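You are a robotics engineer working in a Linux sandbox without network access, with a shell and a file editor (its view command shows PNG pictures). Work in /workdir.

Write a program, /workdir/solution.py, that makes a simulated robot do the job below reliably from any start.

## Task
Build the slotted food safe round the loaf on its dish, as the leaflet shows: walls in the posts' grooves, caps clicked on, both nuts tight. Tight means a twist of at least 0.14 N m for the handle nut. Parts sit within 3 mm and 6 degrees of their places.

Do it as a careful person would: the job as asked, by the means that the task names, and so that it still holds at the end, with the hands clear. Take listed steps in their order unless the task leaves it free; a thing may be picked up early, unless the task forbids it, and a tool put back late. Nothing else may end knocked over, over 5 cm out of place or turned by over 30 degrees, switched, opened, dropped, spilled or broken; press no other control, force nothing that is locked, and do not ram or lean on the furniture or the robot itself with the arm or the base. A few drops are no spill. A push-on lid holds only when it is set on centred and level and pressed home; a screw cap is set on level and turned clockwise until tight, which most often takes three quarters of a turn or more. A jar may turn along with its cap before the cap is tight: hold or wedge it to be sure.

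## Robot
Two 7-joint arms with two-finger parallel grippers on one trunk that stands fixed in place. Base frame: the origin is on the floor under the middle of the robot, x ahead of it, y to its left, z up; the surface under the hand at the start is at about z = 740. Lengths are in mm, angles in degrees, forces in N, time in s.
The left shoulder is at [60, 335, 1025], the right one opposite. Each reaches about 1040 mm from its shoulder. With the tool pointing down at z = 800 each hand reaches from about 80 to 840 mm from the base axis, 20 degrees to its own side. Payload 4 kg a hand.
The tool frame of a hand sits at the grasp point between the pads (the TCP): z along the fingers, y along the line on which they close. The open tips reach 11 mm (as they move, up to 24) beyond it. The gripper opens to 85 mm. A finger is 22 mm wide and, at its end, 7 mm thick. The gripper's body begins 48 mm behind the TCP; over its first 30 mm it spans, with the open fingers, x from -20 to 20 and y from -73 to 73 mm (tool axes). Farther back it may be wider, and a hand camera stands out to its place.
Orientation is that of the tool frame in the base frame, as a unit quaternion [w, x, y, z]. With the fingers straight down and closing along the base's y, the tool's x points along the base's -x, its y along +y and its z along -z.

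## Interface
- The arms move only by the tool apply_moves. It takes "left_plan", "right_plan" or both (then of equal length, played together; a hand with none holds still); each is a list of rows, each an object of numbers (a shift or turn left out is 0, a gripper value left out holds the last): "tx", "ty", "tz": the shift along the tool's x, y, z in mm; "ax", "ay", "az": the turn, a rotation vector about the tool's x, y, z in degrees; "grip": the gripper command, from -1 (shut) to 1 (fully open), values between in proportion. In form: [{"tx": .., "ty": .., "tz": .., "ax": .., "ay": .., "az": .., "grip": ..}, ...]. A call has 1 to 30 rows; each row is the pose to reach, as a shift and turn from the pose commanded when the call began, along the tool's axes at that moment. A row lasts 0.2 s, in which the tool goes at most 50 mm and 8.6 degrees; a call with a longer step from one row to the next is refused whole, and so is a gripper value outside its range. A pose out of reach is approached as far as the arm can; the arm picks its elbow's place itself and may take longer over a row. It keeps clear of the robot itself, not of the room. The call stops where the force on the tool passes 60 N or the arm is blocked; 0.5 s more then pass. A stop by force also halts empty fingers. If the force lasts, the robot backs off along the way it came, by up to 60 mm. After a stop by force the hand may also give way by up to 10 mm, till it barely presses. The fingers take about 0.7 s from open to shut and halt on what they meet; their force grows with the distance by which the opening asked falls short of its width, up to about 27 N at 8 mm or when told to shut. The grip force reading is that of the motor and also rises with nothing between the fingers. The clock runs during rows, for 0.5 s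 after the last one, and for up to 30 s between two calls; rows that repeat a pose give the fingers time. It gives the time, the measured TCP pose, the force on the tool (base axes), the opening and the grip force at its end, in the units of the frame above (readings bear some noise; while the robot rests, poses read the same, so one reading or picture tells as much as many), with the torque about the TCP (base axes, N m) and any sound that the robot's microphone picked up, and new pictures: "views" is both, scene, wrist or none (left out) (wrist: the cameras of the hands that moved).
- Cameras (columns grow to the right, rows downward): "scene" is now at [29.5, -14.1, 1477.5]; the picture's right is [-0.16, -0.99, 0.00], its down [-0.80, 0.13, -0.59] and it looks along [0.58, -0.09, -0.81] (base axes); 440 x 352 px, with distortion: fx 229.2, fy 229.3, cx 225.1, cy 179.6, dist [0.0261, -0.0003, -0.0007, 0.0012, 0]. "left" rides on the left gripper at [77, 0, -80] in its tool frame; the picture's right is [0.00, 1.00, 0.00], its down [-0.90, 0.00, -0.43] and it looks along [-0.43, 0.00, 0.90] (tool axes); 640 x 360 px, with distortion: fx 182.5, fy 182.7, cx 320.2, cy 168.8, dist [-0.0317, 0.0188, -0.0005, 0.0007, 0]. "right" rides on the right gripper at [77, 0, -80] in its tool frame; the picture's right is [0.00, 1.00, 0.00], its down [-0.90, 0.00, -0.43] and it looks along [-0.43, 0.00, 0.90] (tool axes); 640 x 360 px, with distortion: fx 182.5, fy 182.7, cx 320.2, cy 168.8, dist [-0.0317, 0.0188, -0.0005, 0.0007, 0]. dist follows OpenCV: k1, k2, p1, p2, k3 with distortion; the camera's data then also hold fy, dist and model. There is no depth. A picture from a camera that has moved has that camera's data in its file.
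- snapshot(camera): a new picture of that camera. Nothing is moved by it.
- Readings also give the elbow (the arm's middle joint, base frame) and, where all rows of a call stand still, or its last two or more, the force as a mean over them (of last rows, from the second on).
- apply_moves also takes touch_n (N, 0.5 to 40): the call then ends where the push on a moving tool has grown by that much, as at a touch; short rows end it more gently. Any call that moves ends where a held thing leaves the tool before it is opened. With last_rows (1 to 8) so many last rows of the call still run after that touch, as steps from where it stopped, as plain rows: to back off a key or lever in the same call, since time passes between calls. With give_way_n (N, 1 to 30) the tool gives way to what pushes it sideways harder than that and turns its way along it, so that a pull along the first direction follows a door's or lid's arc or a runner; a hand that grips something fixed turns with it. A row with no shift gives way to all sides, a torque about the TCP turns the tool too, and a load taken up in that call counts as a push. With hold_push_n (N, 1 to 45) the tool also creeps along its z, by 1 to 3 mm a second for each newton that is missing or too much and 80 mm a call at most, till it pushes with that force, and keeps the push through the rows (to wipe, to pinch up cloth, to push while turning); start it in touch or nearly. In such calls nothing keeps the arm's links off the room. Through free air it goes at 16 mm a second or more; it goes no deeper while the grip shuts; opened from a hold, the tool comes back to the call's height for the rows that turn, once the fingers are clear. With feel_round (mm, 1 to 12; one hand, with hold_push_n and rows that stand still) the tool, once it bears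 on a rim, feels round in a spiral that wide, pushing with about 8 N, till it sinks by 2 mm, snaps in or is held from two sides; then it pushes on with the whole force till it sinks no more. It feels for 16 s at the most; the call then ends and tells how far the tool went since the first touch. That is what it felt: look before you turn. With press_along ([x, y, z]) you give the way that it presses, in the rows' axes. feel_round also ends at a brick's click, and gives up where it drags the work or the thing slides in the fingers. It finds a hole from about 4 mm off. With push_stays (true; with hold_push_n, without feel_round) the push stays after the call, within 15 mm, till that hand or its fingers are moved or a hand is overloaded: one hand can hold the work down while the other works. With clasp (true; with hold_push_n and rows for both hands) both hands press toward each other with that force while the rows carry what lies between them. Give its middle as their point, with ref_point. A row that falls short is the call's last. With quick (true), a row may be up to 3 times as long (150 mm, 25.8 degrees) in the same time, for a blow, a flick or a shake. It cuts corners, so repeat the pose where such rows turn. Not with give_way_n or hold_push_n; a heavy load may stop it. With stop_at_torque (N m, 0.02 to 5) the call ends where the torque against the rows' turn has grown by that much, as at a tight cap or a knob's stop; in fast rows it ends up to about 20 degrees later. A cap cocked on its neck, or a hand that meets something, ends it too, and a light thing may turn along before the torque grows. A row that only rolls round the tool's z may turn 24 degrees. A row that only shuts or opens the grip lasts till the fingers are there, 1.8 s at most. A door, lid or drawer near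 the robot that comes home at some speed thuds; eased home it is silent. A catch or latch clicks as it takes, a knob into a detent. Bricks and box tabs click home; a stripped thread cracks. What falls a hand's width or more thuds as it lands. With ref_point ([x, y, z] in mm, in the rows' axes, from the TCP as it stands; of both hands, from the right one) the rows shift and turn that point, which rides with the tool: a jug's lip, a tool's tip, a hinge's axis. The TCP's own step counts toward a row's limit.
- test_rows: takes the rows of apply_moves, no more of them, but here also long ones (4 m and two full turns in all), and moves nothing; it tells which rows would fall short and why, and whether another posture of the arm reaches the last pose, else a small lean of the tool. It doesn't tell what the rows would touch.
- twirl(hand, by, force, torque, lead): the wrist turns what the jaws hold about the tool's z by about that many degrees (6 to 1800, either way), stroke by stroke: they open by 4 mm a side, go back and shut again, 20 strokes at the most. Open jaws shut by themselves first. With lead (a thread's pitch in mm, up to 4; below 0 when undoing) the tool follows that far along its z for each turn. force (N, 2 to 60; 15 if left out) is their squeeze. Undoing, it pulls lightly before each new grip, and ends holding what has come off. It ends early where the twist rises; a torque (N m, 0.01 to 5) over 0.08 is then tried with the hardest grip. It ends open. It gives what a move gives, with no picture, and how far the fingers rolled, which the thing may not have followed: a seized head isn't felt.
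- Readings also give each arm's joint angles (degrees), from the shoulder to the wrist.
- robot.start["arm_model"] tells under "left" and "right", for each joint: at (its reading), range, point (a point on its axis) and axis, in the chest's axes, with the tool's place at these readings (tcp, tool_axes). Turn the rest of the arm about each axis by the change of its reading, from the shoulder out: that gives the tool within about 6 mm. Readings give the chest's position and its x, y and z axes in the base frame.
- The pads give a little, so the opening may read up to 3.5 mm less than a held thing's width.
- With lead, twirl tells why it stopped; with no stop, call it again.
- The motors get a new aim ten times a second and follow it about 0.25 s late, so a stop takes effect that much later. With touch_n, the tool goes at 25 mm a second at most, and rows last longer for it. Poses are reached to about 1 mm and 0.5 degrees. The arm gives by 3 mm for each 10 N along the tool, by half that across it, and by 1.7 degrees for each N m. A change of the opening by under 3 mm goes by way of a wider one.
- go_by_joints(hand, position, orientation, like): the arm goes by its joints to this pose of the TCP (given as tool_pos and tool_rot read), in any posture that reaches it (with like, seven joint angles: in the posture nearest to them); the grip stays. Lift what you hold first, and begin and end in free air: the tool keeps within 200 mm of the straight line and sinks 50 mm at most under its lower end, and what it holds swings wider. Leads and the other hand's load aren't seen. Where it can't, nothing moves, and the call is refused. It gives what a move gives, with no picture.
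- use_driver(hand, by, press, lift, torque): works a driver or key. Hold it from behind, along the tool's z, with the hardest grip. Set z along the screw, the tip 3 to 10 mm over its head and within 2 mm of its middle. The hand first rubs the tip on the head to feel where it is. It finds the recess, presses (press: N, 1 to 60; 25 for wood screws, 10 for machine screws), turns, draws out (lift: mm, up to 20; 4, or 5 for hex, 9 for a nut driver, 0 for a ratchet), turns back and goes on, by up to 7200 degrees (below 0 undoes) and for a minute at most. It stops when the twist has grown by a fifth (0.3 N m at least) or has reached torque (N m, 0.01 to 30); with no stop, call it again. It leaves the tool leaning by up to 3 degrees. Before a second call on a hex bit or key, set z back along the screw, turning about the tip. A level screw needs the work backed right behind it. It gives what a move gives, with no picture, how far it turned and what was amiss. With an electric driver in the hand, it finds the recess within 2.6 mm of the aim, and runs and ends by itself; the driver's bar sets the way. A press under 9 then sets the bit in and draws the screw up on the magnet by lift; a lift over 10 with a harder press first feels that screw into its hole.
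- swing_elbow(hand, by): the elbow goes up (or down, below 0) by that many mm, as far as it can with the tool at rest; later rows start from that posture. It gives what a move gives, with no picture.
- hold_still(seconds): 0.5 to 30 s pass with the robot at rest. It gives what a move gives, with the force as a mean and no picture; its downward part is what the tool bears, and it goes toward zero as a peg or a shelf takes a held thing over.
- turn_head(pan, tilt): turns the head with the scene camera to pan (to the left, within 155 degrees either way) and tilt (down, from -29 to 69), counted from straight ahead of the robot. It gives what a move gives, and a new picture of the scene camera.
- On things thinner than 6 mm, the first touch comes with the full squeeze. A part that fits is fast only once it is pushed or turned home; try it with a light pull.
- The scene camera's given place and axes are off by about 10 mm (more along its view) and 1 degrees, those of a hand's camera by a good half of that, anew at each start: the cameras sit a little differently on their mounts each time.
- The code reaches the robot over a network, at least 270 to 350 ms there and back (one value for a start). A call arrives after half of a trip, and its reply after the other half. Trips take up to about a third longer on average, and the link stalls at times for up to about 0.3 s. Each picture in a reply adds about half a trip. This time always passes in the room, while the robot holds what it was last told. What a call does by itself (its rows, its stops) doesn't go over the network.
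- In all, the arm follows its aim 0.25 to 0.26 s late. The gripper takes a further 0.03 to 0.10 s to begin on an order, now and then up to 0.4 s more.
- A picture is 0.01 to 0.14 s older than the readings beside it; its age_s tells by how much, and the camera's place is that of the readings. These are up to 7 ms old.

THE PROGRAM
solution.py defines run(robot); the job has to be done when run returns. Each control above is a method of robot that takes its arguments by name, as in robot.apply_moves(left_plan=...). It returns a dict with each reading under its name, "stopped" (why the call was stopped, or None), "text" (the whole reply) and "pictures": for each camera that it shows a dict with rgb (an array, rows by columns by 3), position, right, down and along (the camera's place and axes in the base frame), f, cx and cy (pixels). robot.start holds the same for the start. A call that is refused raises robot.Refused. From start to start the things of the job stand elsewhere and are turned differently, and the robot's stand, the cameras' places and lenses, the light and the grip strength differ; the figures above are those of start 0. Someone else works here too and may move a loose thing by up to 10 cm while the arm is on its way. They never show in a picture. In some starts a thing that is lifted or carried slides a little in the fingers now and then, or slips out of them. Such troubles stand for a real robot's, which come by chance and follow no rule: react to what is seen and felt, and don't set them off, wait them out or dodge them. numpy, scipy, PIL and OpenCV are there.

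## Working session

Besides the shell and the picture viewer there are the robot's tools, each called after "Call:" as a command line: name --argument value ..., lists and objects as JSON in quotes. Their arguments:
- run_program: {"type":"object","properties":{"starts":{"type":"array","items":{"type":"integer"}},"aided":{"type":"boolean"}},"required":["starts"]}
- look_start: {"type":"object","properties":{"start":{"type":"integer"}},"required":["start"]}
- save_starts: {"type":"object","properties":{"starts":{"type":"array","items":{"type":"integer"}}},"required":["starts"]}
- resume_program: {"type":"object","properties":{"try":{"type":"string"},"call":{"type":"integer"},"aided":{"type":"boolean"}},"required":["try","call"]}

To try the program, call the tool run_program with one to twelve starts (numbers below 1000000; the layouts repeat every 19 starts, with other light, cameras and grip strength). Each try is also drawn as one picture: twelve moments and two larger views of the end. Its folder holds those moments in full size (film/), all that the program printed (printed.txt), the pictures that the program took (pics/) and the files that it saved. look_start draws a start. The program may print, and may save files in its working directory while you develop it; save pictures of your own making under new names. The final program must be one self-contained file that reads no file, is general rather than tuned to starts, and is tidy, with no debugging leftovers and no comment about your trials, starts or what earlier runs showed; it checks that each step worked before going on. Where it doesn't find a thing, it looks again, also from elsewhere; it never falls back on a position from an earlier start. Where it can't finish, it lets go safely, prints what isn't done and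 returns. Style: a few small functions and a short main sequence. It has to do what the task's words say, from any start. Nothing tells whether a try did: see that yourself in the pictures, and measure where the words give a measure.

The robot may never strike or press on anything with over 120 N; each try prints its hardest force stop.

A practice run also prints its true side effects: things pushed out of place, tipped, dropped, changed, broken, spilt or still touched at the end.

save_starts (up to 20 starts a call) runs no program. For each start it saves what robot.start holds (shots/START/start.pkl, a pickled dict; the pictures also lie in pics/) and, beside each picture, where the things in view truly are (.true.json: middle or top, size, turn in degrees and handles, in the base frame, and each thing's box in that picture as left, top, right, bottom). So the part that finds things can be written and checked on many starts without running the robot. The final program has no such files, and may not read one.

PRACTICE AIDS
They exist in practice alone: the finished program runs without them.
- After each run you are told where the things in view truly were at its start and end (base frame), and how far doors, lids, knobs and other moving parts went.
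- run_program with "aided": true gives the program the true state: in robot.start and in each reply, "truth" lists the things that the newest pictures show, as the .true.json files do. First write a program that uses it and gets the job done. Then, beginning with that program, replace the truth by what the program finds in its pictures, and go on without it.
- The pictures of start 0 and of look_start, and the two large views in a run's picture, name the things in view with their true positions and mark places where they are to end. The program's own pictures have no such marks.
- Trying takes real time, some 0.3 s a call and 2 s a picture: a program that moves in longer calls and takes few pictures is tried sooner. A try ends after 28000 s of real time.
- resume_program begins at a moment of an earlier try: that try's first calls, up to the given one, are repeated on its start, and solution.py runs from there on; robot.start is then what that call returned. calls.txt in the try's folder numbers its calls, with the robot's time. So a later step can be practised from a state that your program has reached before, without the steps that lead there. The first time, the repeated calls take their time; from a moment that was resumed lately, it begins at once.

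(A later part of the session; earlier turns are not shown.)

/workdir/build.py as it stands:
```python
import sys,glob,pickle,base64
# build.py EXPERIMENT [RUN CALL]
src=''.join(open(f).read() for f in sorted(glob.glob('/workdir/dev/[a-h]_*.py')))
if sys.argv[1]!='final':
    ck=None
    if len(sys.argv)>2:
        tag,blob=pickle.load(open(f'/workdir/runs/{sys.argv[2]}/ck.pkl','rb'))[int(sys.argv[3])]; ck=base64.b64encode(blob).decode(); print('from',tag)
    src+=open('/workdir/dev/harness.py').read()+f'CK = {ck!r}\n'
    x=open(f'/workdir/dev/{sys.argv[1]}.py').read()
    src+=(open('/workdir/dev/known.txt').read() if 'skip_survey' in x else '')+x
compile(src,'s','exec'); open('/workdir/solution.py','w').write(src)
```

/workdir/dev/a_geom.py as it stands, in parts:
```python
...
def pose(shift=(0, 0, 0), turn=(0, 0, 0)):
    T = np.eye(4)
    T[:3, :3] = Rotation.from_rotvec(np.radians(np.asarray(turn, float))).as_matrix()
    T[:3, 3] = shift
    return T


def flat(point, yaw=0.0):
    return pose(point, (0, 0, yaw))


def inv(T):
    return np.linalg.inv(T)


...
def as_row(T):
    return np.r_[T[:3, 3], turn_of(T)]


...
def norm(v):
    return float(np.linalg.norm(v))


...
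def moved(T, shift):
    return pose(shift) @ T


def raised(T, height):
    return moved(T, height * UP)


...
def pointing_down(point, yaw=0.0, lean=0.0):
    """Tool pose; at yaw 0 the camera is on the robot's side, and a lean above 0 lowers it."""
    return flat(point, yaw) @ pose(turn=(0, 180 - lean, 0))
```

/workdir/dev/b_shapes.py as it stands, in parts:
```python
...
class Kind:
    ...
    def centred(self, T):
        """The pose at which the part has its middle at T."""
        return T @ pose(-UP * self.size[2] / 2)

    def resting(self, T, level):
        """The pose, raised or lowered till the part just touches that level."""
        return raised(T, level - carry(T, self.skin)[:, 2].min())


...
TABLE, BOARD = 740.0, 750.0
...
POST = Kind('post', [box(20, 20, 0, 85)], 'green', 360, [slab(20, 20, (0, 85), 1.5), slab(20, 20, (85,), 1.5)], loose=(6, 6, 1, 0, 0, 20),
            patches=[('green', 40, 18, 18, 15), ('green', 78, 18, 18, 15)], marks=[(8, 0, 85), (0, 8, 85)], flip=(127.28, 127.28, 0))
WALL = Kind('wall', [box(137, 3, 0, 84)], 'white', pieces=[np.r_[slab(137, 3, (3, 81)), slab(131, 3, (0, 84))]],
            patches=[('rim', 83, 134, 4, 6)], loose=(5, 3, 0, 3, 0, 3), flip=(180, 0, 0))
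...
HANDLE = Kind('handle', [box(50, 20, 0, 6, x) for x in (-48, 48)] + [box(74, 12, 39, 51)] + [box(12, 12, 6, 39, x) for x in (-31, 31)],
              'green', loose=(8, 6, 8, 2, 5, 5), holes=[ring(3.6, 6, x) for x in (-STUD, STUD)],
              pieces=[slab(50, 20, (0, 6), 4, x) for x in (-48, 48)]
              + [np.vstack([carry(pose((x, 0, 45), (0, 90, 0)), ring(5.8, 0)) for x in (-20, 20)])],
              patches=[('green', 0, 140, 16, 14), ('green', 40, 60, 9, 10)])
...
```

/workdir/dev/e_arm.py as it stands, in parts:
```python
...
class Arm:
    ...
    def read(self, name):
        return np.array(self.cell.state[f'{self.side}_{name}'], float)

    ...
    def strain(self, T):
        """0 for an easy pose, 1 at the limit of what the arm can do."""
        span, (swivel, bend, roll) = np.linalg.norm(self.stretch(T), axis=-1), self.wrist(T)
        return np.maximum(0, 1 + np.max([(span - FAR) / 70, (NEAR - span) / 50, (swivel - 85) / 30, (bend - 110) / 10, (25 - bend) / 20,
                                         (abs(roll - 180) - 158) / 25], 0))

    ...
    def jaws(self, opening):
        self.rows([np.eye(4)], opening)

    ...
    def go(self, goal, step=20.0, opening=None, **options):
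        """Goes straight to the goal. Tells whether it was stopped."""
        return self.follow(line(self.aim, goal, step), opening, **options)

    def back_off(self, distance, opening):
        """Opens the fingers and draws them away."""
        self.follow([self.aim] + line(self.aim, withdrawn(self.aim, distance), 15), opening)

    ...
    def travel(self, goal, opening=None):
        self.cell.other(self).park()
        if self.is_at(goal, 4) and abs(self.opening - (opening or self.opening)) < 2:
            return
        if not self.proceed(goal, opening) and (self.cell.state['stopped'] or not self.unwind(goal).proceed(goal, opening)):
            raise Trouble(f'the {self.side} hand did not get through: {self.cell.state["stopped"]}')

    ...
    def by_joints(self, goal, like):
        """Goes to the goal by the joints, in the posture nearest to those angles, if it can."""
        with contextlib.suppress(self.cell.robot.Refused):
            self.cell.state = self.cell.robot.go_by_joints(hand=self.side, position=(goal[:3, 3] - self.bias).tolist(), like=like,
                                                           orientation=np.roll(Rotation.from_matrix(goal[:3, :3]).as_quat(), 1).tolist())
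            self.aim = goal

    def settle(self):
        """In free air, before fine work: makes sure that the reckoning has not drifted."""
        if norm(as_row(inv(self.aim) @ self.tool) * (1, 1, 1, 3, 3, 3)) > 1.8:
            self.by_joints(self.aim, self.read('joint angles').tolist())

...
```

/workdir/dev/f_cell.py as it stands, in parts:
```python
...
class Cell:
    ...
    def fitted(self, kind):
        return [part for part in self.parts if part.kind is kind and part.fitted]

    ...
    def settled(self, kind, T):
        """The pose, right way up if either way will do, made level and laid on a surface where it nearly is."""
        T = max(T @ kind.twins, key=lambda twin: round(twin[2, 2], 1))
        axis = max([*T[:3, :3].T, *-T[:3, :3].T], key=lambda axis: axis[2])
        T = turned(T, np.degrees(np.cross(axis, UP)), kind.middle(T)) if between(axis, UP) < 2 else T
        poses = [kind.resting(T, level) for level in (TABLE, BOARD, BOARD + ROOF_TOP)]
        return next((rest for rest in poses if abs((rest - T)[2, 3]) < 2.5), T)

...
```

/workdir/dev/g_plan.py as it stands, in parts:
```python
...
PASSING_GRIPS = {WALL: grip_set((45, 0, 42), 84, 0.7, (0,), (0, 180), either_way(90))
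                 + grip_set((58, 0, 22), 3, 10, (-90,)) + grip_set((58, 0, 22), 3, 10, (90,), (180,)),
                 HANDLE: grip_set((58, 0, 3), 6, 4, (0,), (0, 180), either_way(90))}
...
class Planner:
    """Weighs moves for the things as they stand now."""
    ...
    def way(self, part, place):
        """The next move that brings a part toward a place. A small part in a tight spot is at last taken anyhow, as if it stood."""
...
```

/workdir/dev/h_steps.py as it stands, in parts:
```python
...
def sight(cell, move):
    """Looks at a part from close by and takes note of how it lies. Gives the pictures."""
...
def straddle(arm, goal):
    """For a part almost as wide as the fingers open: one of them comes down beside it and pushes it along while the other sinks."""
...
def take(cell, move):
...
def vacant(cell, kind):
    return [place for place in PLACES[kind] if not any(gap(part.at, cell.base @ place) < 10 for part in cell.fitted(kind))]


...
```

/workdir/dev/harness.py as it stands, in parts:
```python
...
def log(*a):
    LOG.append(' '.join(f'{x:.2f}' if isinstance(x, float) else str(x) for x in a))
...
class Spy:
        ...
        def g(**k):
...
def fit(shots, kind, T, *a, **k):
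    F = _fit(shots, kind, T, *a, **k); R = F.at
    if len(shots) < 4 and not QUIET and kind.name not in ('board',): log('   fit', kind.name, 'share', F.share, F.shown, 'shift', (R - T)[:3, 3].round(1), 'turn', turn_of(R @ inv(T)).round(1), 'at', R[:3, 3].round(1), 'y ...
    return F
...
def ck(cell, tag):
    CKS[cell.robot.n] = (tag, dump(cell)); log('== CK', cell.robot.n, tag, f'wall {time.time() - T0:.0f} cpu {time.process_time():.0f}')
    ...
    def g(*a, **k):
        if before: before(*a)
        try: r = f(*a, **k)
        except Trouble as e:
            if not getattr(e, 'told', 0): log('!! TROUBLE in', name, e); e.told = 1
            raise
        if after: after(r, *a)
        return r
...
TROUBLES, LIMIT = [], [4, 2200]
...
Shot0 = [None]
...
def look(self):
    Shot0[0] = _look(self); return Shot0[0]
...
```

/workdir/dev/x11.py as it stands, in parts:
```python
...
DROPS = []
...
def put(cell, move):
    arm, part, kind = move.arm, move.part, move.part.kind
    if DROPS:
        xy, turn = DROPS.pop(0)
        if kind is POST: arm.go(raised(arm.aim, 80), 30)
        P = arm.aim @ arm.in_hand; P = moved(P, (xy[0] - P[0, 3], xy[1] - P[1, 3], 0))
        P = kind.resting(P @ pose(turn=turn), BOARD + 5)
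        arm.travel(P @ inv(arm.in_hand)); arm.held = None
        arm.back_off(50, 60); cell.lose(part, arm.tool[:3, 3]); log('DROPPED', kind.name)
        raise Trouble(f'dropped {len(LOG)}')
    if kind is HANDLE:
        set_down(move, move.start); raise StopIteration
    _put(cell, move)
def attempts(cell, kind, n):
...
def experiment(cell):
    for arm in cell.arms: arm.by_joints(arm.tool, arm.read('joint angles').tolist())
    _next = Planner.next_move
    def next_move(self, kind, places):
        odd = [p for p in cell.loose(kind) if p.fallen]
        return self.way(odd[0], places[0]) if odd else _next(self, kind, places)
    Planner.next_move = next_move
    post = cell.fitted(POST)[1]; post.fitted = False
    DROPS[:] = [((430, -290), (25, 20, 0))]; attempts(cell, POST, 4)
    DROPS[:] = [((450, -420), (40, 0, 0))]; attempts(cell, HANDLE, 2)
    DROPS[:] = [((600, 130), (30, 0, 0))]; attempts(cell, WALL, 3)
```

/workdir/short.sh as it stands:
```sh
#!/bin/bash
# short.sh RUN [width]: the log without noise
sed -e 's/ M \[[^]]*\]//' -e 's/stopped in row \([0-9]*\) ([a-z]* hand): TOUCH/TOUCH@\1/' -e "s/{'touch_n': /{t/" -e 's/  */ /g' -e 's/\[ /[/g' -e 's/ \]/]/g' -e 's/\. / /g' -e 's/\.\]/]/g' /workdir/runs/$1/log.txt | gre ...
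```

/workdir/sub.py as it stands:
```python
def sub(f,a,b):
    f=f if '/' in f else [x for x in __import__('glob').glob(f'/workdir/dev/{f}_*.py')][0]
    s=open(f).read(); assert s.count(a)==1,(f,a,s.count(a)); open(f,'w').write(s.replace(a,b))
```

```bash
cd /workdir; ./short.sh 026_start120 165 | grep -v "^ fit base" | tail -n +13 | grep -v "^#[0-9]* t[0-9]* apply . [0-9][0-9] \[.*op 8[45].* e [^a-z]*$"
```

```text
#142 t339 apply r 3 [498.9 -147.3 961] F [-0.9 -0.7 0.3] op 19.90 23.50 e [2.2 -1.3 -0] 0.3
#143 t343 apply r 13 [454.8 -321.1 826.3] F [0.2 -0.6 0] op 19.90 23.00 e [-1.6 0.7 -2.2] 0.1
#144 t345 apply r 5 [452.8 -344.4 875.9] F [0.6 -0.6 0.5] op 59.50 0.10 e [-2.3 -2 1.9] 0.1
DROPPED post
!! TROUBLE in bring dropped 17
TROUBLE dropped 17
LET_GO
#145 t347 apply r 5 [453.8 -362.9 918.1] F [0.2 0.8 0.1] op 65.50 0.00 e [-0 0.2 -1.4] 0.1
#146 t350 apply r 7 [454.4 -343.6 918.6] F [0.7 -0.3 -0.2] op 85.20 0.10 e [1.6 0.8 -1.3] 0.2
DISCOVER post 3 cpu 7 [464 -322.9 760.8] tilt 89.97 yaw -144.29
 VS post [0 -0.9 0.8 179.7 90 90] base None
SIGHT post right 4.61 [489 -357.2 760.7]
#152 t371 apply r 12 [460.4 -322.3 836.2] F [-0.2 0.1 -0.2] op 33.10 0.00 e [-3.1 0.4 4.6] 0.4
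#154 t374 apply r 10 [463.2 -323.3 832.3] F [1 0.3 -0.7] op 33.10 0.10 e [-0.4 -0.6 0.7] 0.2
 fit post share 0.85 286 shift [0.1 0.2 -1.2] turn [2.1 -2.9 -0.3] at [489.1 -357 759.6] yaw -146.34
 VS post [0.2 -0.5 0 177.7 90 90] base None
TAKE post right 4.64 grip 1.20 [439.4 -288 760] tilt 90.00 lean 30.00 -> STOP [80 141 0 0 0 120] lean 60.00
#156 t379 apply r 7 [471.4 -333.8 823.9] F [0.2 -0.3 -0.6] op 33.10 0.00 e [-0.4 -0.4 -0.3] 0.2
#157 t382 apply r 12 {t6} [470.7 -334.2 779.5] F [0.1 0.3 -0.8] op 33.10 0.10 e [-1.1 -0.8 0.3] 0.2
#158 t384 apply r 1 [470.7 -334.2 779.7] F [0.5 0.3 0] op 19.90 22.90 e [-1.1 -0.8 0.5] 0.2
#159 t385 apply r 3 [471.8 -334.2 818.9] F [0.9 -0.2 -1] op 19.90 22.40 e [0 -0.8 -0.3] 0.2
SET_DOWN [432.3 10.1 750]
#160 t390 apply r 19 [422.9 26.2 859] F [0.3 0.2 -0.4] op 19.90 22.40 e [0.8 -1 -2.1] 0.2
#161 t391 go_by r [422.1 27.7 861.4] F [-0.1 -0.1 -0.7] op 19.90 23.30 
#162 t392 apply r 3 {t3} [423.2 26.7 850.7] F [-0.3 0 -1.1] op 19.90 22.80 e [1.1 -0.5 -0.4] 0.1
#163 t397 apply r 20 {t6} [422.7 26.9 806] F [0 0.2 0.5] op 19.90 23.50 TOUCH@18 e [0.6 -0.3 0] 0.1
HEIGHT -0.11 off [0.58 -0.32]
#164 t399 apply r 4 [422.6 27.1 852.6] F [-0.5 0.7 -1.1] op 33.20 0.10 e [0.5 -0.1 1.6] 0.2
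#165 t400 go_by r [422.6 27.1 852.1] F [0.1 -0.5 -0.6] op 33.20 0.10 
== CK 165 post wall 127 cpu 11
#166 t407 apply r 25 [328 -600 1030.1] F [-0.7 -1.1 0.5] op 33.20 0.00 e [-1.6 -0.1 0.1] 0.0
DISCOVER post 3 cpu 7 [433.3 8.4 792.5] tilt 0.00 yaw -60.49
 VS post [0.3 -0.6 0.5 -0.5 0 0] base None
SIGHT post left 0.46 [433.3 8.4 750]
#173 t432 apply l 7 [432.3 8 873.1] F [1.1 -0.1 -0.2] op 32.80 0.10 e [-2.3 -1.6 -0.7] 0.1
 fit post share 0.87 125 shift [-0.1 0.3 -0] turn [0 0 0.8] at [433.2 8.7 750] yaw -59.71
 VS post [0.2 -0.3 0.5 0.3 0 0] base [-0.1 0.8 0 -0.5 0 0]
TAKE post left 0.43 grip 0.20 [433.2 8.7 750] tilt 0.00 lean 10.00 -> [-75 75 12 -0 -0 -90] lean 10.00
#175 t435 apply l 5 [432.8 9.7 874.7] F [0.3 -0.8 0.7] op 32.80 0.10 e [-1.8 -0.1 0.8] 0.3
#176 t436 go_by l [434.4 10.3 873.8] F [-1 0.1 0] op 32.80 0.00 
#177 t439 apply l 10 {t6} [434.8 10.3 830.2] F [0.2 0.1 0.2] op 32.80 0.10 e [0.2 0.5 1.3] 0.3
#178 t440 apply l 1 [435 10.2 830.6] F [0.6 0.6 0.5] op 19.70 22.80 e [0.4 0.4 1.7] 0.3
#179 t442 apply l 3 [434.3 10.6 871.4] F [0.9 0.5 -0.6] op 19.70 23.00 e [-0.3 0.8 2.5] 0.3
#180 t446 apply l 15 [498.2 -143.8 958.3] F [0.1 -0.8 -1.2] op 19.70 22.80 e [0.9 -0.6 0.7] 0.3
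 fit post share 0.95 114 shift [-0 -0.5 -0.4] turn [0.1 -0 -0] at [498.3 -146.9 876.9] yaw -0.69
#182 t448 apply l 4 {t3} [498.1 -144 947.9] F [-1.2 1 -1.1] op 19.70 22.90 e [0.4 0 -0.2] 0.4
 VS post [0.4 -1 -0.6 0.3 0.1 0] base [-0.3 -0.1 0 0.1 0 0]
 off [0.35 0.02]
#183 t455 apply l 30 {t6} [498.3 -143.9 842.5] F [0.1 -0.2 0.4] op 19.70 22.90 TOUCH@30 e [0.6 0.1 -0] 0.4
HEIGHT -0.58 off [0.55 0.12]
#184 t457 apply l 4 [496.8 -144.6 889.5] F [0.4 -0.8 -0.4] op 33.30 0.10 e [-0.9 -0.6 2] 0.4
 fit post share 0.95 120 shift [-0.1 -0.1 0.2] turn [0.1 -0 -0.2] at [498.3 -146.5 762.2] yaw -0.01
 VS post [0.4 -0.4 0.5 0.2 0 0] base [-0.9 -0.2 0 0.2 0 0]
#186 t459 go_by l [496.8 -144.5 889] F [-0.5 0.1 0.1] op 33.30 0.10 
== CK 186 post wall 217 cpu 20
SIGHT handle left 0.31 [542.7 69 750.2]
#187 t462 apply l 11 [544.3 68.4 853.6] F [-0.2 -0.4 0.6] op 25.20 0.10 e [-0.4 0.2 0.3] 0.2
#189 t466 apply l 10 [545.2 68.9 853.1] F [0.2 0.1 0.5] op 25.20 0.10 e [0.5 0.7 -0.2] 0.3
 fit handle share 0.77 410 shift [-0.7 -0.1 -1] turn [-0.8 0 -0.1] at [542 68.8 749.1] yaw 170.67
 VS handle [-0.1 -0.1 -0.5 -0.3 0 0] base None
TAKE handle left 0.31 grip 0.20 [541.9 68.9 750] tilt 0.00 lean 10.00 -> [0 0 101 0 0 180] lean 10.00
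#191 t469 apply l 5 [543.8 69.6 853] F [-0.1 0.1 0.3] op 25.20 0.00 e [-0.4 0.7 -0.1] 0.3
#192 t471 apply l 10 {t6} [544.4 68.8 808.2] F [-0.4 -0.2 0.2] op 25.20 0.00 e [0.2 -0.1 0.1] 0.2
#193 t473 apply l 1 [544.5 68.8 808.5] F [0 0.3 -0.4] op 12.00 22.90 e [0.3 -0.1 0.4] 0.3
#194 t474 apply l 3 [543.1 67.9 848.7] F [0.1 -0.3 -0.4] op 12.00 22.80 e [-1.1 -1 0.6] 0.3
#195 t479 apply l 20 [458.2 -381.7 806.2] F [0.4 -0.4 0.6] op 11.50 23.10 e [-0.5 1.3 -0.1] 0.2
#196 t482 apply l 5 [463.3 -350.8 844.8] F [-0.1 0 -0.2] op 59.90 0.00 e [-0.6 0.5 0.2] 0.1
DROPPED handle
!! TROUBLE in bring dropped 101
TROUBLE dropped 101
LET_GO
#197 t484 apply l 5 [469.2 -316.7 883.1] F [0.1 -1.2 0.3] op 66.10 0.10 e [0.1 2.9 0.2] 0.1
#198 t491 apply l 30 [330.5 603.7 1030.2] F [-0.4 -0.3 0.4] op 66.10 0.00 e [0.5 3.3 0.1] 0.2
#199 t492 apply l 1 [330.5 603.4 1030.2] F [0.6 -0.1 0] op 66.10 0.20 e [0.5 3 0.1] 0.2
DISCOVER handle 3 cpu 8 [451.1 -407.9 775.5] tilt 0.00 yaw 169.13
 VS handle [0.1 0.1 -0.5 0.1 0 0] base None
SIGHT handle right 0.25 [451.1 -407.9 750]
#206 t515 apply r 8 [450.2 -409.4 854.8] F [0.2 0.7 -0.2] op 25.20 0.00 e [-2.8 -1.2 1.7] 0.1
#208 t518 apply r 10 [452.2 -408.7 853.1] F [0.5 0.2 0.1] op 25.20 0.00 e [-0.7 -0.4 0.1] 0.3
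 fit handle share 0.75 408 shift [0.3 -0.1 -0.1] turn [0.3 -0.3 -0.3] at [451.4 -408 749.9] yaw 168.86
 VS handle [0.3 -0.1 -0.5 -0.1 0 0] base None
TAKE handle right 0.25 grip 0.20 [451.3 -408.1 750] tilt 0.00 lean 10.00 -> [0 0 101 0 0 -0] lean 10.00
#210 t521 apply r 5 [452 -408.6 853.3] F [0 0.6 -0.4] op 25.20 0.00 e [-1.1 -0.1 0.3] 0.2
#211 t524 apply r 11 {t6} [451.9 -409.8 808.1] F [-0.6 0.3 0] op 25.20 0.10 e [-1.2 -1.3 0.1] 0.2
#212 t526 apply r 1 [451.9 -409.8 808.3] F [0.1 0.7 -0.4] op 11.80 22.90 e [-1.2 -1.3 0.3] 0.2
#213 t527 apply r 3 [451.8 -409.7 847.2] F [0.1 -1.1 0.1] op 11.80 23.20 e [-1.3 -1.2 -0.8] 0.2
SET_DOWN [451.3 -408.1 750]
#214 t529 apply r 5 [450.8 -409.2 836.3] F [-0.2 0.5 0] op 11.80 22.80 e [-1.4 -0.8 -2] 0.2
#215 t530 go_by r [452.5 -408.2 838.2] F [0.1 -1.2 -0.4] op 11.80 23.20 
#216 t532 apply r 2 {t3} [451.5 -408.5 827.7] F [-0.5 0.2 0.5] op 11.80 22.40 e [-0.7 -0.1 -0.6] 0.2
#217 t535 apply r 13 {t6} [452.4 -407.9 808.2] F [-0.1 0 1.2] op 11.80 23.10 TOUCH@11 e [0.2 0.5 0] 0.2
#218 t537 apply r 5 [453.4 -407.7 854.1] F [0.5 0 -0.2] op 24.40 0.00 e [1.2 0.7 0.9] 0.2
SIGHT wall left 0.31 [502.3 269.7 750.1]
#219 t541 apply r 14 [330.5 -600.9 1028.4] F [0.2 0.6 0.6] op 24.40 0.00 e [0.9 -1 -1.5] 0.1
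#220 t546 apply l 17 [505.9 276.7 880.3] F [-1.1 0 1.2] op 15.40 0.00 e [-0.2 6.7 1] 0.2
 fit wall share 1.00 105 shift [-0 0.4 0] turn [-0 0.1 -0] at [502.3 270 750.1] yaw 89.90
 VS wall [0.3 0 0 -0.1 2.7 3] base None
TAKE wall left 0.00 grip 0.00 [502.3 270 750.1] tilt 2.69 lean 2.69 -> [0 75 12 0 0 -0] lean 0.00
#222 t549 apply l 5 [507.8 275.2 878.8] F [-0.4 0 0.3] op 15.40 0.20 e [-0.5 4.8 -0.4] 0.2
#223 t550 go_by l [509 270.3 879.5] F [0.2 -1 -0.2] op 15.40 0.00 
#224 t553 apply l 11 {t6} [506 270.2 833.7] F [0.4 -0.8 0.1] op 15.40 0.00 e [-0.2 -0.2 -0.5] 0.1
#225 t554 apply l 1 [506 270.2 834] F [-0.5 0.4 0.1] op 2.70 18.00 e [-0.2 -0.2 -0.2] 0.2
#226 t556 apply l 3 [505.6 270.2 873.9] F [0.1 0.5 -0.3] op 2.70 17.70 e [-0.6 -0.2 -0.3] 0.1
#227 t559 apply l 12 [588.3 146.5 879.8] F [1 -0.5 0.3] op 2.70 17.10 e [0 0 0] 0.0 JOINTS [12 73 -22 20 10 118 69] model [9 120 107] short True
#228 t561 apply l 6 [567.4 152.8 942.6] F [0.3 0.2 0.2] op 2.70 17.80 e [0 0 0] 0.0 JOINTS [11 64 -18 28 4 118 68] model [9 120 108] short True
#229 t564 apply l 10 [570 149 930.9] F [0.2 0.8 -0.5] op 2.70 18.50 e [0 0 0] 0.0 JOINTS [12 65 -15 27 2 118 69] model [10 120 107] short True
SET_DOWN [502.3 270 750.1]
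#230 t567 apply l 10 [507.2 269.2 878.3] F [-1.1 -0.1 0.5] op 2.70 17.80 e [1 -1 -0.7] 0.3
#231 t568 go_by l [505.9 270.2 879.3] F [-0.4 -0.8 -0.4] op 2.70 17.80 
#232 t570 apply l 3 {t3} [506.9 270.5 868.9] F [0 0.2 -0.2] op 2.70 17.70 e [0.7 0.3 -0.1] 0.1
#233 t576 apply l 28 {t2.5} [506.4 268.9 845.2] F [-1.2 0.9 -0.6] op 2.70 18.00 e [0.2 -1.3 -0.3] 0.2
#234 t578 apply l 9 {t6} [506.1 269.6 834] F [-0.5 -0.3 0.3] op 2.70 17.80 TOUCH@7 e [-0.1 -0.6 -0] 0.2
HEIGHT 0.01 off [-0.06 -0.6]
#235 t580 apply l 4 [509.3 269.8 878.6] F [1.1 -1.1 -0.8] op 15.70 0.10 e [1 -0.4 -0.4] 0.1
!! TROUBLE in bring the left hand did not get through: None
TROUBLE the left hand did not get through: None
LET_GO
#236 t582 apply l 5 [511.3 270.1 928.8] F [-0.1 -0.3 -0.6] op 21.90 0.00 e [0.7 -0.1 -0.1] 0.1
SIGHT wall left 0.00 [502.3 270 750.1]
#237 t585 apply l 7 [506.7 269.4 879.2] F [1.5 -0.1 -0.2] op 16.00 0.20 e [0.5 -1 -0] 0.2
 fit wall share 1.00 105 shift [-0.1 -0.3 0] turn [0 0.3 0.2] at [502.2 269.7 750.1] yaw 90.07
 VS wall [0.4 -0.2 0 0.1 3 3] base None
TAKE wall left 0.00 grip 0.00 [502.2 269.7 750.1] tilt 2.96 lean 2.96 -> [0 75 12 0 0 -0] lean 0.00
#239 t589 apply l 11 {t6} [506.8 269.8 834.7] F [0.2 0.3 0.6] op 16.00 0.00 e [0.3 -0.3 0.5] 0.3
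#240 t590 apply l 1 [506.5 270 834.9] F [-0.6 -0.3 0.3] op 2.90 18.10 e [0 -0.1 0.7] 0.4
#241 t592 apply l 3 [506.4 268.9 875.5] F [0 0.6 0.3] op 2.90 17.80 e [-0.1 -1.2 1.3] 0.3
#242 t596 apply l 15 [500 -69.7 959.6] F [-0.3 0 -0.2] op 2.90 18.30 e [1.9 1.5 -2.3] 0.0
#243 t597 go_by l [498 -71.3 961.9] F [0.7 -0.2 -0.1] op 2.90 17.50 
 fit wall share 0.96 105 shift [0 0 -1.1] turn [0.1 0 0] at [498.2 -71.1 875.9] yaw 90.08
#245 t599 apply l 6 {t3} [497.9 -69.9 940] F [0.2 0.5 0.3] op 2.90 17.60 e [-0.8 0.8 -0.1] 0.3
 VS wall [0.2 -0.2 -1.1 0.1 0.2 0] base [-0.2 0 0 0 0 0]
 off [-0.79 0.81]
#246 t606 apply l 28 {t2.5} [498.3 -70 920.9] F [-0.3 0.2 -0.3] op 2.90 17.60 e [-0.4 0.7 1.3] 0.3
#247 t611 apply l 21 {t6} [499.6 -71.2 847.1] F [0.1 0.7 0.6] op 2.90 17.70 TOUCH@20 e [0.9 -0.5 0] 0.2
HEIGHT -0.95 off [0.91 -0.49]
#248 t613 apply l 4 [497.2 -70.9 891.2] F [-0.5 0.2 0.2] op 15.60 0.10 e [-1.5 -0.2 -0.9] 0.2
 fit wall share 1.00 149 shift [0.3 -0 -0] turn [-0 0.2 -0.1] at [499.6 -71.4 762] yaw 90.05
 VS wall [-0.7 -0.4 0 0.1 0 0] base [0.3 -0.2 0 0.1 0 0]
#250 t615 go_by l [497.4 -70.8 890.9] F [0.9 -0.3 -0.5] op 15.60 0.00 
== CK 250 wall wall 433 cpu 32
== CK 250 end wall 433 cpu 32
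```

```bash
cd /workdir; python3 - <<'E'
import sys; sys.path.insert(0,'/workdir')
from sub import sub
f='/workdir/dev/x11.py'
sub(f,"        P = kind.resting(P @ pose(turn=turn), BOARD + 5)\n","        P = min([kind.resting(P @ pose(turn=s * np.array(turn)), BOARD + 5) for s in (-1, 1)], key=lambda P: arm.strain(P @ inv(arm.in_hand)))\n")
sub(f,"""    post = cell.fitted(POST)[1]; post.fitted = False
    DROPS[:] = [((430, -290), (25, 20, 0))]; attempts(cell, POST, 4)
    DROPS[:] = [((450, -420), (40, 0, 0))]; attempts(cell, HANDLE, 2)
    DROPS[:] = [((600, 130), (30, 0, 0))]; attempts(cell, WALL, 3)
""","""    DROPS[:] = [((450, -330), (55, 0, 0))]; attempts(cell, HANDLE, 2)
    DROPS[:] = [((560, 110), (30, 0, 0))]; attempts(cell, WALL, 3)
""")
E
python3 build.py x11 016_start120 132
```

```text
from post
```

Call:
resume_program --try "016_start120" --call 132 --aided true

```text
start 120: the program ran to its end; ended at 547 s after 76 calls; force stops 0; side effects: none; picture: runs/027_start120/film.png
truly, at the start (base frame, mm): cake dish middle [397.0, -270.0, 758.0], turned -86.0 degrees; carrot cake loaf middle [480.0, -486.0, 770.0], turned 47.0 degrees; corner post middle [387.0, 30.0, 792.0], turned -90.0 degrees; corner post middle [387.0, -28.0, 792.0], turned -180.0 degrees; corner post middle [387.0, -86.0, 792.0], turned 90.0 degrees; corner post middle [387.0, -144.0, 792.0], turned 0.0 degrees; slotted wall middle [369.0, 270.0, 792.0], turned -90.0 degrees; slotted wall middle [414.0, 270.0, 792.0], turned -90.0 degrees; slotted wall middle [459.0, 270.0, 792.0], turned -90.0 degrees; slotted wall middle [504.0, 270.0, 792.0], turned -90.0 degrees; slotted roof middle [587.0, -305.0, 761.0], turned -87.0 degrees; bow handle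 middle [542.0, 69.0, 776.0], turned -9.0 degrees; rod cap middle [721.0, 374.0, 748.0], turned 81.0 degrees; rod cap middle [721.0, 198.0, 748.0], turned 130.0 degrees; rod cap middle [477.0, 402.0, 748.0], turned 154.0 degrees; rod cap middle [358.0, 73.0, 758.0], turned -35.0 degrees
truly, at the end (base frame, mm): cake dish middle [573.0, -71.0, 770.0], turned -90.0 degrees; carrot cake loaf middle [573.0, -71.0, 786.0], turned -90.0 degrees; corner post middle [498.0, 4.0, 804.0], turned -87.0 degrees; corner post middle [647.0, -146.0, 804.0], turned 90.0 degrees; corner post middle [648.0, 3.0, 804.0], turned -180.0 degrees; corner post middle [497.0, -146.0, 804.0], turned 0.0 degrees; slotted wall middle [369.0, 270.0, 792.0], turned -90.0 degrees; slotted wall middle [414.0, 270.0, 792.0], turned -90.0 degrees; slotted wall middle [459.0, 270.0, 792.0], turned -90.0 degrees; slotted wall middle [536.0, 111.0, 751.0], turned -90.0 degrees; slotted roof middle [587.0, -305.0, 761.0], turned -87.0 degrees; bow handle middle [374.0, -270.0, 776.0], turned 90.0 degrees; rod cap middle [721.0, 198.0, 748.0], turned 130.0 degrees; rod cap middle [358.0, 73.0, 758.0], turned -35.0 degrees; handle nut middle [538.0, 249.0, 756.0], turned 99.0 degrees; handle nut middle [610.0, 385.0, 750.0], turned -4.0 degrees
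```

```bash
cd /workdir; ./short.sh 027_start120 175 | grep -v "^ fit base" | tail -n +13 | grep -v "^#[0-9]* t[0-9]* apply . [0-9][0-9] \[.*op 8[45].* e [^a-z]*$"
```

```text
#143 t346 apply r 5 [432.6 -417.4 824.8] F [0.3 -0.7 0.2] op 59.70 0.00 e [-1.9 0.3 -0.6] 0.2
DROPPED handle
!! TROUBLE in bring dropped 16
TROUBLE dropped 16
LET_GO
#144 t349 apply r 5 [424.9 -459.8 856.6] F [-0.3 0.5 -0.4] op 65.50 0.00 e [-3 -1.7 2.5] 0.3
#145 t352 apply r 9 [432.2 -417.5 919.1] F [0 -0.5 0.2] op 84.90 0.00 e [-0.4 -0.1 -0.8] 0.1
DISCOVER handle 3 cpu 16 [442.8 -360.7 761] tilt 98.86 yaw 171.75
 VS handle [0.8 1.3 2 -0.2 98.9 98] base [0.9 -0.2 0 -0.5 0 0]
SIGHT handle right 11.81 [446.3 -335.7 764.9]
#151 t383 apply r 17 [440.3 -359.7 835.6] F [-0.2 0.2 0] op 18.90 0.10 e [-1.9 1 -1.4] 0.2
#153 t387 apply r 10 [441.9 -361.4 836.9] F [0 0.8 0] op 18.90 0.00 e [-0.3 -0.8 -0.1] 0.0
 fit handle share 0.85 321 shift [-0.1 -0.2 -1.2] turn [1.2 -0.4 0.1] at [446.2 -335.9 763.8] yaw 171.79
 VS handle [0.7 1.2 2.7 -0.2 100.1 98] base None
TAKE handle right 11.68 grip 3.00 [446.2 -335.9 766.2] tilt 100.08 lean 10.29 -> PASS [52 141 222 38 36 100] lean 45.00
#155 t391 apply r 6 [499.6 -359.6 831.4] F [0 0.5 -0.5] op 18.90 0.10 e [-0.7 -1.3 -0.4] 0.3
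#156 t392 go_by r [500.5 -358.2 831.8] F [-0.5 0.9 -0.3] op 18.90 0.00 
#157 t395 apply r 11 {t6} [500.4 -351 788.6] F [0.6 -0.5 0.4] op 18.90 0.00 e [-1 -0.5 1.1] 0.3
#158 t397 apply r 1 [500.4 -351 787.5] F [0.2 -0.1 0.3] op 5.60 22.00 e [-1 -0.5 -0] 0.3
#159 t399 apply r 3 [501.8 -349.2 827.3] F [-0.1 -1.1 -0.1] op 5.60 23.10 e [0.4 1.3 -0.2] 0.2
HAND_OVER [432 -18 972 -2 -65 -152]
#160 t405 apply r 29 [382.8 -44.2 995.2] F [0.4 -0.3 0.6] op 5.60 21.80 e [0.9 0.6 -0.4] 0.3
#161 t407 apply r 4 [381 -41.4 995.8] F [0.5 -1.7 0.1] op 5.60 22.40 e [0.1 0.8 0.2] 0.2
#162 t412 apply l 19 [399.2 92.4 1082.1] F [0.2 0.7 0.3] op 37.00 0.00 e [-2.1 2.1 -1.9] 0.3
#163 t413 go_by l [401 89.9 1084.2] F [0 0.9 -1.3] op 37.00 0.00 
#164 t418 apply l 22 {t6} [426 23.8 1012.9] F [0.8 0.1 1] op 37.00 0.00 e [0.7 -0.2 -0.2] 0.1
#165 t420 apply l 1 [425.8 24 1012.2] F [-0.3 2.4 0.3] op 11.80 22.20 e [0.5 -0 -0.9] 0.3
#166 t422 apply r 8 [388 -112.3 1067.6] F [0.4 -0.2 1.1] op 18.80 0.00 e [-0.2 -0.8 0.2] 0.3
SET_DOWN [372.6 -270 750]
#167 t426 apply r 13 [350.4 -411 1067.4] F [-0.2 -0.3 -0.2] op 18.80 0.00 e [-1.8 0.1 -0] 0.3
#168 t430 apply r 11 [333.2 -601.5 1031.3] F [0.4 -0.3 0.4] op 18.80 0.00 e [3.7 -1.5 1.4] 0.2 JOINTS [-96 32 -81 94 32 81 92] model [0 72 305] short False
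#169 t436 apply l 24 [371.5 -268.2 837.5] F [0 0 -0.3] op 12.10 22.10 e [-1 -0.5 0.3] 0.3
#170 t437 apply l 2 {t3} [372.5 -267.8 827.3] F [0.5 -0.1 -0.3] op 12.10 22.90 e [-0 -0.1 0.1] 0.3
#171 t440 apply l 15 {t6} [373.4 -268.3 807.8] F [0.8 -0.5 1.1] op 11.70 22.80 TOUCH@13 e [0.9 -0.6 -0] 0.3
#172 t442 apply l 4 [372.1 -269.5 852.1] F [0 0.2 -0.1] op 25.70 0.10 e [-0.4 -1.8 -0.7] 0.1
SIGHT wall left 0.00 [502.3 269.7 750.1]
#173 t447 apply l 18 [506 270.2 879.2] F [0.4 0.7 -1] op 16.10 0.10 e [-0.1 0.1 0.2] 0.1
 fit wall share 1.00 105 shift [0.1 0.4 -0] turn [0 0 0.2] at [502.4 270 750.1] yaw 90.10
 VS wall [0.4 0 0 0.1 2.6 3] base None
TAKE wall left 0.00 grip 0.00 [502.4 270 750.1] tilt 2.62 lean 2.62 -> [0 75 12 0 0 -0] lean 0.00
#175 t451 apply l 12 {t6} [506.3 272.3 834.5] F [0.3 0.9 0.6] op 16.10 0.00 e [0.1 1.8 0.5] 0.1
#176 t453 apply l 1 [506.1 272.2 834.7] F [-0.9 0.2 0.3] op 2.60 17.60 e [-0.1 1.7 0.7] 0.3
#177 t454 apply l 3 [506 271.6 873.9] F [0.1 -0.2 -0.7] op 2.60 17.30 e [-0.2 1.1 -0.1] 0.2
#178 t458 apply l 16 [521 113.7 830.1] F [-0.2 1.1 -0.2] op 2.60 18.00 e [0.1 1.6 -0.8] 0.1
#179 t461 apply l 5 [496.8 112.2 876.8] F [0.1 0.5 0.2] op 60.30 0.10 e [-1.1 0.1 1.5] 0.1
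DROPPED wall
!! TROUBLE in bring dropped 68
TROUBLE dropped 68
LET_GO
#180 t463 apply l 5 [474.4 111.3 921.7] F [-0.4 0.3 0.6] op 66.30 0.00 e [-0.5 -0.7 2] 0.1
#181 t466 apply l 7 [496.9 111.9 920.4] F [0.1 0.4 -0.2] op 85.30 0.10 e [0.1 -0.3 0.6] 0.1
DISCOVER wall 3 cpu 6 [525.5 110.2 751.5] tilt 90.00 yaw 91.09
 VS wall [0.5 -0.8 0.5 0.1 90 90] base None
SIGHT wall right 7.06 [483.5 109.4 751.5]
 fit wall share 1.00 459 shift [0 0.7 0.1] turn [-0.1 -0.7 -0] at [483.6 110 751.6] yaw 91.08
 VS wall [0.5 -0.2 0.5 0.1 90 90] base None
TAKE wall right 6.92 grip 3.30 [567.5 111.6 751.5] tilt 90.00 lean 0.00 -> PASS [41 138 210 33 39 95] lean 45.00
#192 t501 apply r 6 [528 64.8 808.8] F [-0.1 0 -0.7] op 84.90 0.10 e [2.1 -1.1 1.4] 0.2
#193 t502 go_by r [525.5 66.1 807.6] F [0.1 -0.3 -0.3] op 84.90 0.10 
#194 t507 apply r 15 {t3} [531.5 66.3 764.9] F [-0.6 0.1 1.4] op 84.90 0.00 TOUCH@15 e [0.5 0.3 -0] 0.3
#195 t509 apply r 9 {t20} [522.3 65.8 760.9] F [1 0 1.1] op 84.90 0.20 e [1.4 -0 -0.3] 0.2
#196 t511 apply r 1 [522.4 67.8 770.2] F [-2.6 -0.3 15.2] op 64.40 5.10 e [0 0 0] 0.0 JOINTS [18 68 -55 67 54 69 20] model [0 56 230] short True
!! TROUBLE in take the fingers missed the wall
TROUBLE the fingers missed the wall
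LET_GO
#197 t514 apply r 5 [520.5 66.1 810] F [0.3 -0.3 0.2] op 69.80 0.10 e [0 0 0] 0.0 JOINTS [18 65 -56 66 51 72 21] model [0 60 230] short True
SIGHT wall left 7.10 [483.5 110 751.5]
#198 t521 apply r 28 [328.2 -598.6 1030.2] F [0.2 0.3 -0.9] op 69.80 0.00 e [-1.3 1.3 0.4] 0.3 JOINTS [-97 44 -97 96 44 91 78] model [0 72 304] short False
 fit wall share 1.00 468 shift [0.1 1.2 -0.1] turn [0.1 -0.9 -0.4] at [483.6 111.2 751.4] yaw 90.70
 VS wall [-0.4 -0.3 0.5 -0.3 90 90] base None
TAKE wall left 7.11 grip 3.30 [567.6 112.2 751.5] tilt 90.00 lean 0.00 -> PASS [99 139 210 -37 -31 76] lean 45.00
#203 t534 apply l 6 [521.3 158.5 809.2] F [-0.5 -0.4 -0.6] op 85.30 0.10 e [-3.8 1.4 1.8] 0.1
#204 t535 go_by l [524.6 156.8 806.9] F [0.5 -0.1 0.8] op 85.30 0.00 
#205 t539 apply l 16 {t3} [520.4 157.3 764.9] F [1.1 0.1 1.4] op 85.30 0.10 TOUCH@16 e [0.5 0.3 0] 0.2
#206 t542 apply l 9 {t20} [529.9 157.6 761.1] F [0.5 0.5 0] op 85.30 0.20 e [-0.2 0.4 -0.1] 0.2
#207 t544 apply l 1 [532.2 155.4 770.3] F [-2.6 0.3 14.6] op 63.90 5.10 e [0 0 0] 0.0 JOINTS [5 49 -25 94 27 44 47] model [0 41 111] short True
!! TROUBLE in take the fingers missed the wall
TROUBLE the fingers missed the wall
LET_GO
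#208 t547 apply l 5 [530.3 156.1 811] F [0 -0.5 -0.4] op 69.90 0.10 e [0 0 0] 0.0 JOINTS [4 45 -27 93 25 48 49] model [0 46 111] short True
== CK 208 end wall 357 cpu 33
```

```bash
cd /workdir; cat > dev/x12.py <<'E'
ANCHOR = True; LIMIT[:] = 12, 260
def experiment(cell):
    for arm in cell.arms: arm.by_joints(arm.tool, arm.read('joint angles').tolist())
    move = Planner(cell).next_move(WALL, vacant(cell, WALL)); sight(cell, move); move = Planner(cell).way(move.part, move.place); take(cell, move)
    arm, part = move.arm, move.part
    P = arm.aim @ arm.in_hand; P = moved(P, (560 - P[0, 3], 130 - P[1, 3], 0))
    P = min([WALL.resting(P @ pose(turn=(s * 30, 0, 0)), BOARD + 5) for s in (-1, 1)], key=lambda P: arm.strain(P @ inv(arm.in_hand)))
    arm.travel(P @ inv(arm.in_hand)); arm.held = None; arm.back_off(50, 60)
    def truth():
        arm.look(); t = [t for t in cell.robot.truth if t['name'] == 'slotted wall' and t['tilt'] > 30]
        log('TRUTH', [(x['centre'], x['yaw'], x['tilt']) for x in t]); return t
    arm.travel(pointing_down((530, 130, 830), 90), 85)
    for press, close in ((2.5, 81), (0, 81), (2.5, 63), (2.5, 78)):
        t = truth()[0]
        part.at = WALL.resting(WALL.centred(flat(t['centre'], t['yaw']) @ pose(turn=(90, 0, 0))), BOARD)
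        shot = Shot0[0]; part.at = cell.settled(WALL, fit([shot], WALL, part.at, (2, 0, 2, 0, 3, 0)).at)
        goal = min([part.at @ tw @ g.tool for tw in WALL.twins for g in PASSING_GRIPS[WALL][:4] if (part.at @ tw @ g.tool)[2, 2] < -0.9], key=lambda T: norm(as_row(inv(arm.tool) @ T)))
        log('TEST', press, close); arm.travel(raised(goal, 25), 85.2); arm.settle()
        straddle(arm, goal)
        if press: arm.go(raised(arm.aim, -press))
        truth(); arm.jaws(close); truth()
        if arm.opening > 82:
            arm.go(raised(arm.aim, 12), 3); truth()
            if arm.opening > 82: arm.jaws(63); truth()
            arm.go(raised(arm.aim, -9), 3, touch_n=3)
        arm.back_off(50, 85.2); ck(cell, 'test')
E
python3 build.py x12 016_start120 132
```

```text
from post
```

Call:
resume_program --try "016_start120" --call 132 --aided true

```text
start 120: the program ran to its end; ended at 438 s after 71 calls; force stops 0; side effects: none; picture: runs/028_start120/film.png
truly, at the start (base frame, mm): cake dish middle [397.0, -270.0, 758.0], turned -86.0 degrees; carrot cake loaf middle [480.0, -486.0, 770.0], turned 47.0 degrees; corner post middle [387.0, 30.0, 792.0], turned -90.0 degrees; corner post middle [387.0, -28.0, 792.0], turned -180.0 degrees; corner post middle [387.0, -86.0, 792.0], turned 90.0 degrees; corner post middle [387.0, -144.0, 792.0], turned 0.0 degrees; slotted wall middle [369.0, 270.0, 792.0], turned -90.0 degrees; slotted wall middle [414.0, 270.0, 792.0], turned -90.0 degrees; slotted wall middle [459.0, 270.0, 792.0], turned -90.0 degrees; slotted wall middle [504.0, 270.0, 792.0], turned -90.0 degrees; slotted roof middle [587.0, -305.0, 761.0], turned -87.0 degrees; bow handle middle [542.0, 69.0, 776.0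], turned -9.0 degrees; rod cap middle [721.0, 374.0, 748.0], turned 81.0 degrees; rod cap middle [721.0, 198.0, 748.0], turned 130.0 degrees; rod cap middle [477.0, 402.0, 748.0], turned 154.0 degrees; rod cap middle [358.0, 73.0, 758.0], turned -35.0 degrees
truly, at the end (base frame, mm): cake dish middle [573.0, -71.0, 770.0], turned -90.0 degrees; carrot cake loaf middle [573.0, -71.0, 786.0], turned -90.0 degrees; corner post middle [498.0, 4.0, 804.0], turned -90.0 degrees; corner post middle [647.0, -146.0, 804.0], turned 90.0 degrees; corner post middle [648.0, 3.0, 804.0], turned -180.0 degrees; corner post middle [497.0, -146.0, 804.0], turned 0.0 degrees; slotted wall middle [370.0, 270.0, 792.0], turned -90.0 degrees; slotted wall middle [415.0, 270.0, 792.0], turned -90.0 degrees; slotted wall middle [460.0, 270.0, 792.0], turned -90.0 degrees; slotted wall middle [551.0, 129.0, 762.0], turned -98.0 degrees; slotted roof middle [587.0, -305.0, 761.0], turned -87.0 degrees; bow handle middle [535.0, 37.0, 765.0], turned -4.0 degrees; rod cap middle [721.0, 198.0, 748.0], turned 130.0 degrees; handle nut middle [538.0, 249.0, 756.0], turned 99.0 degrees; food safe base middle [572.0, -71.0, 805.0], turned -90.0 degrees; food safe board middle [512.0, -70.0, 760.0], turned -90.0 degrees
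```

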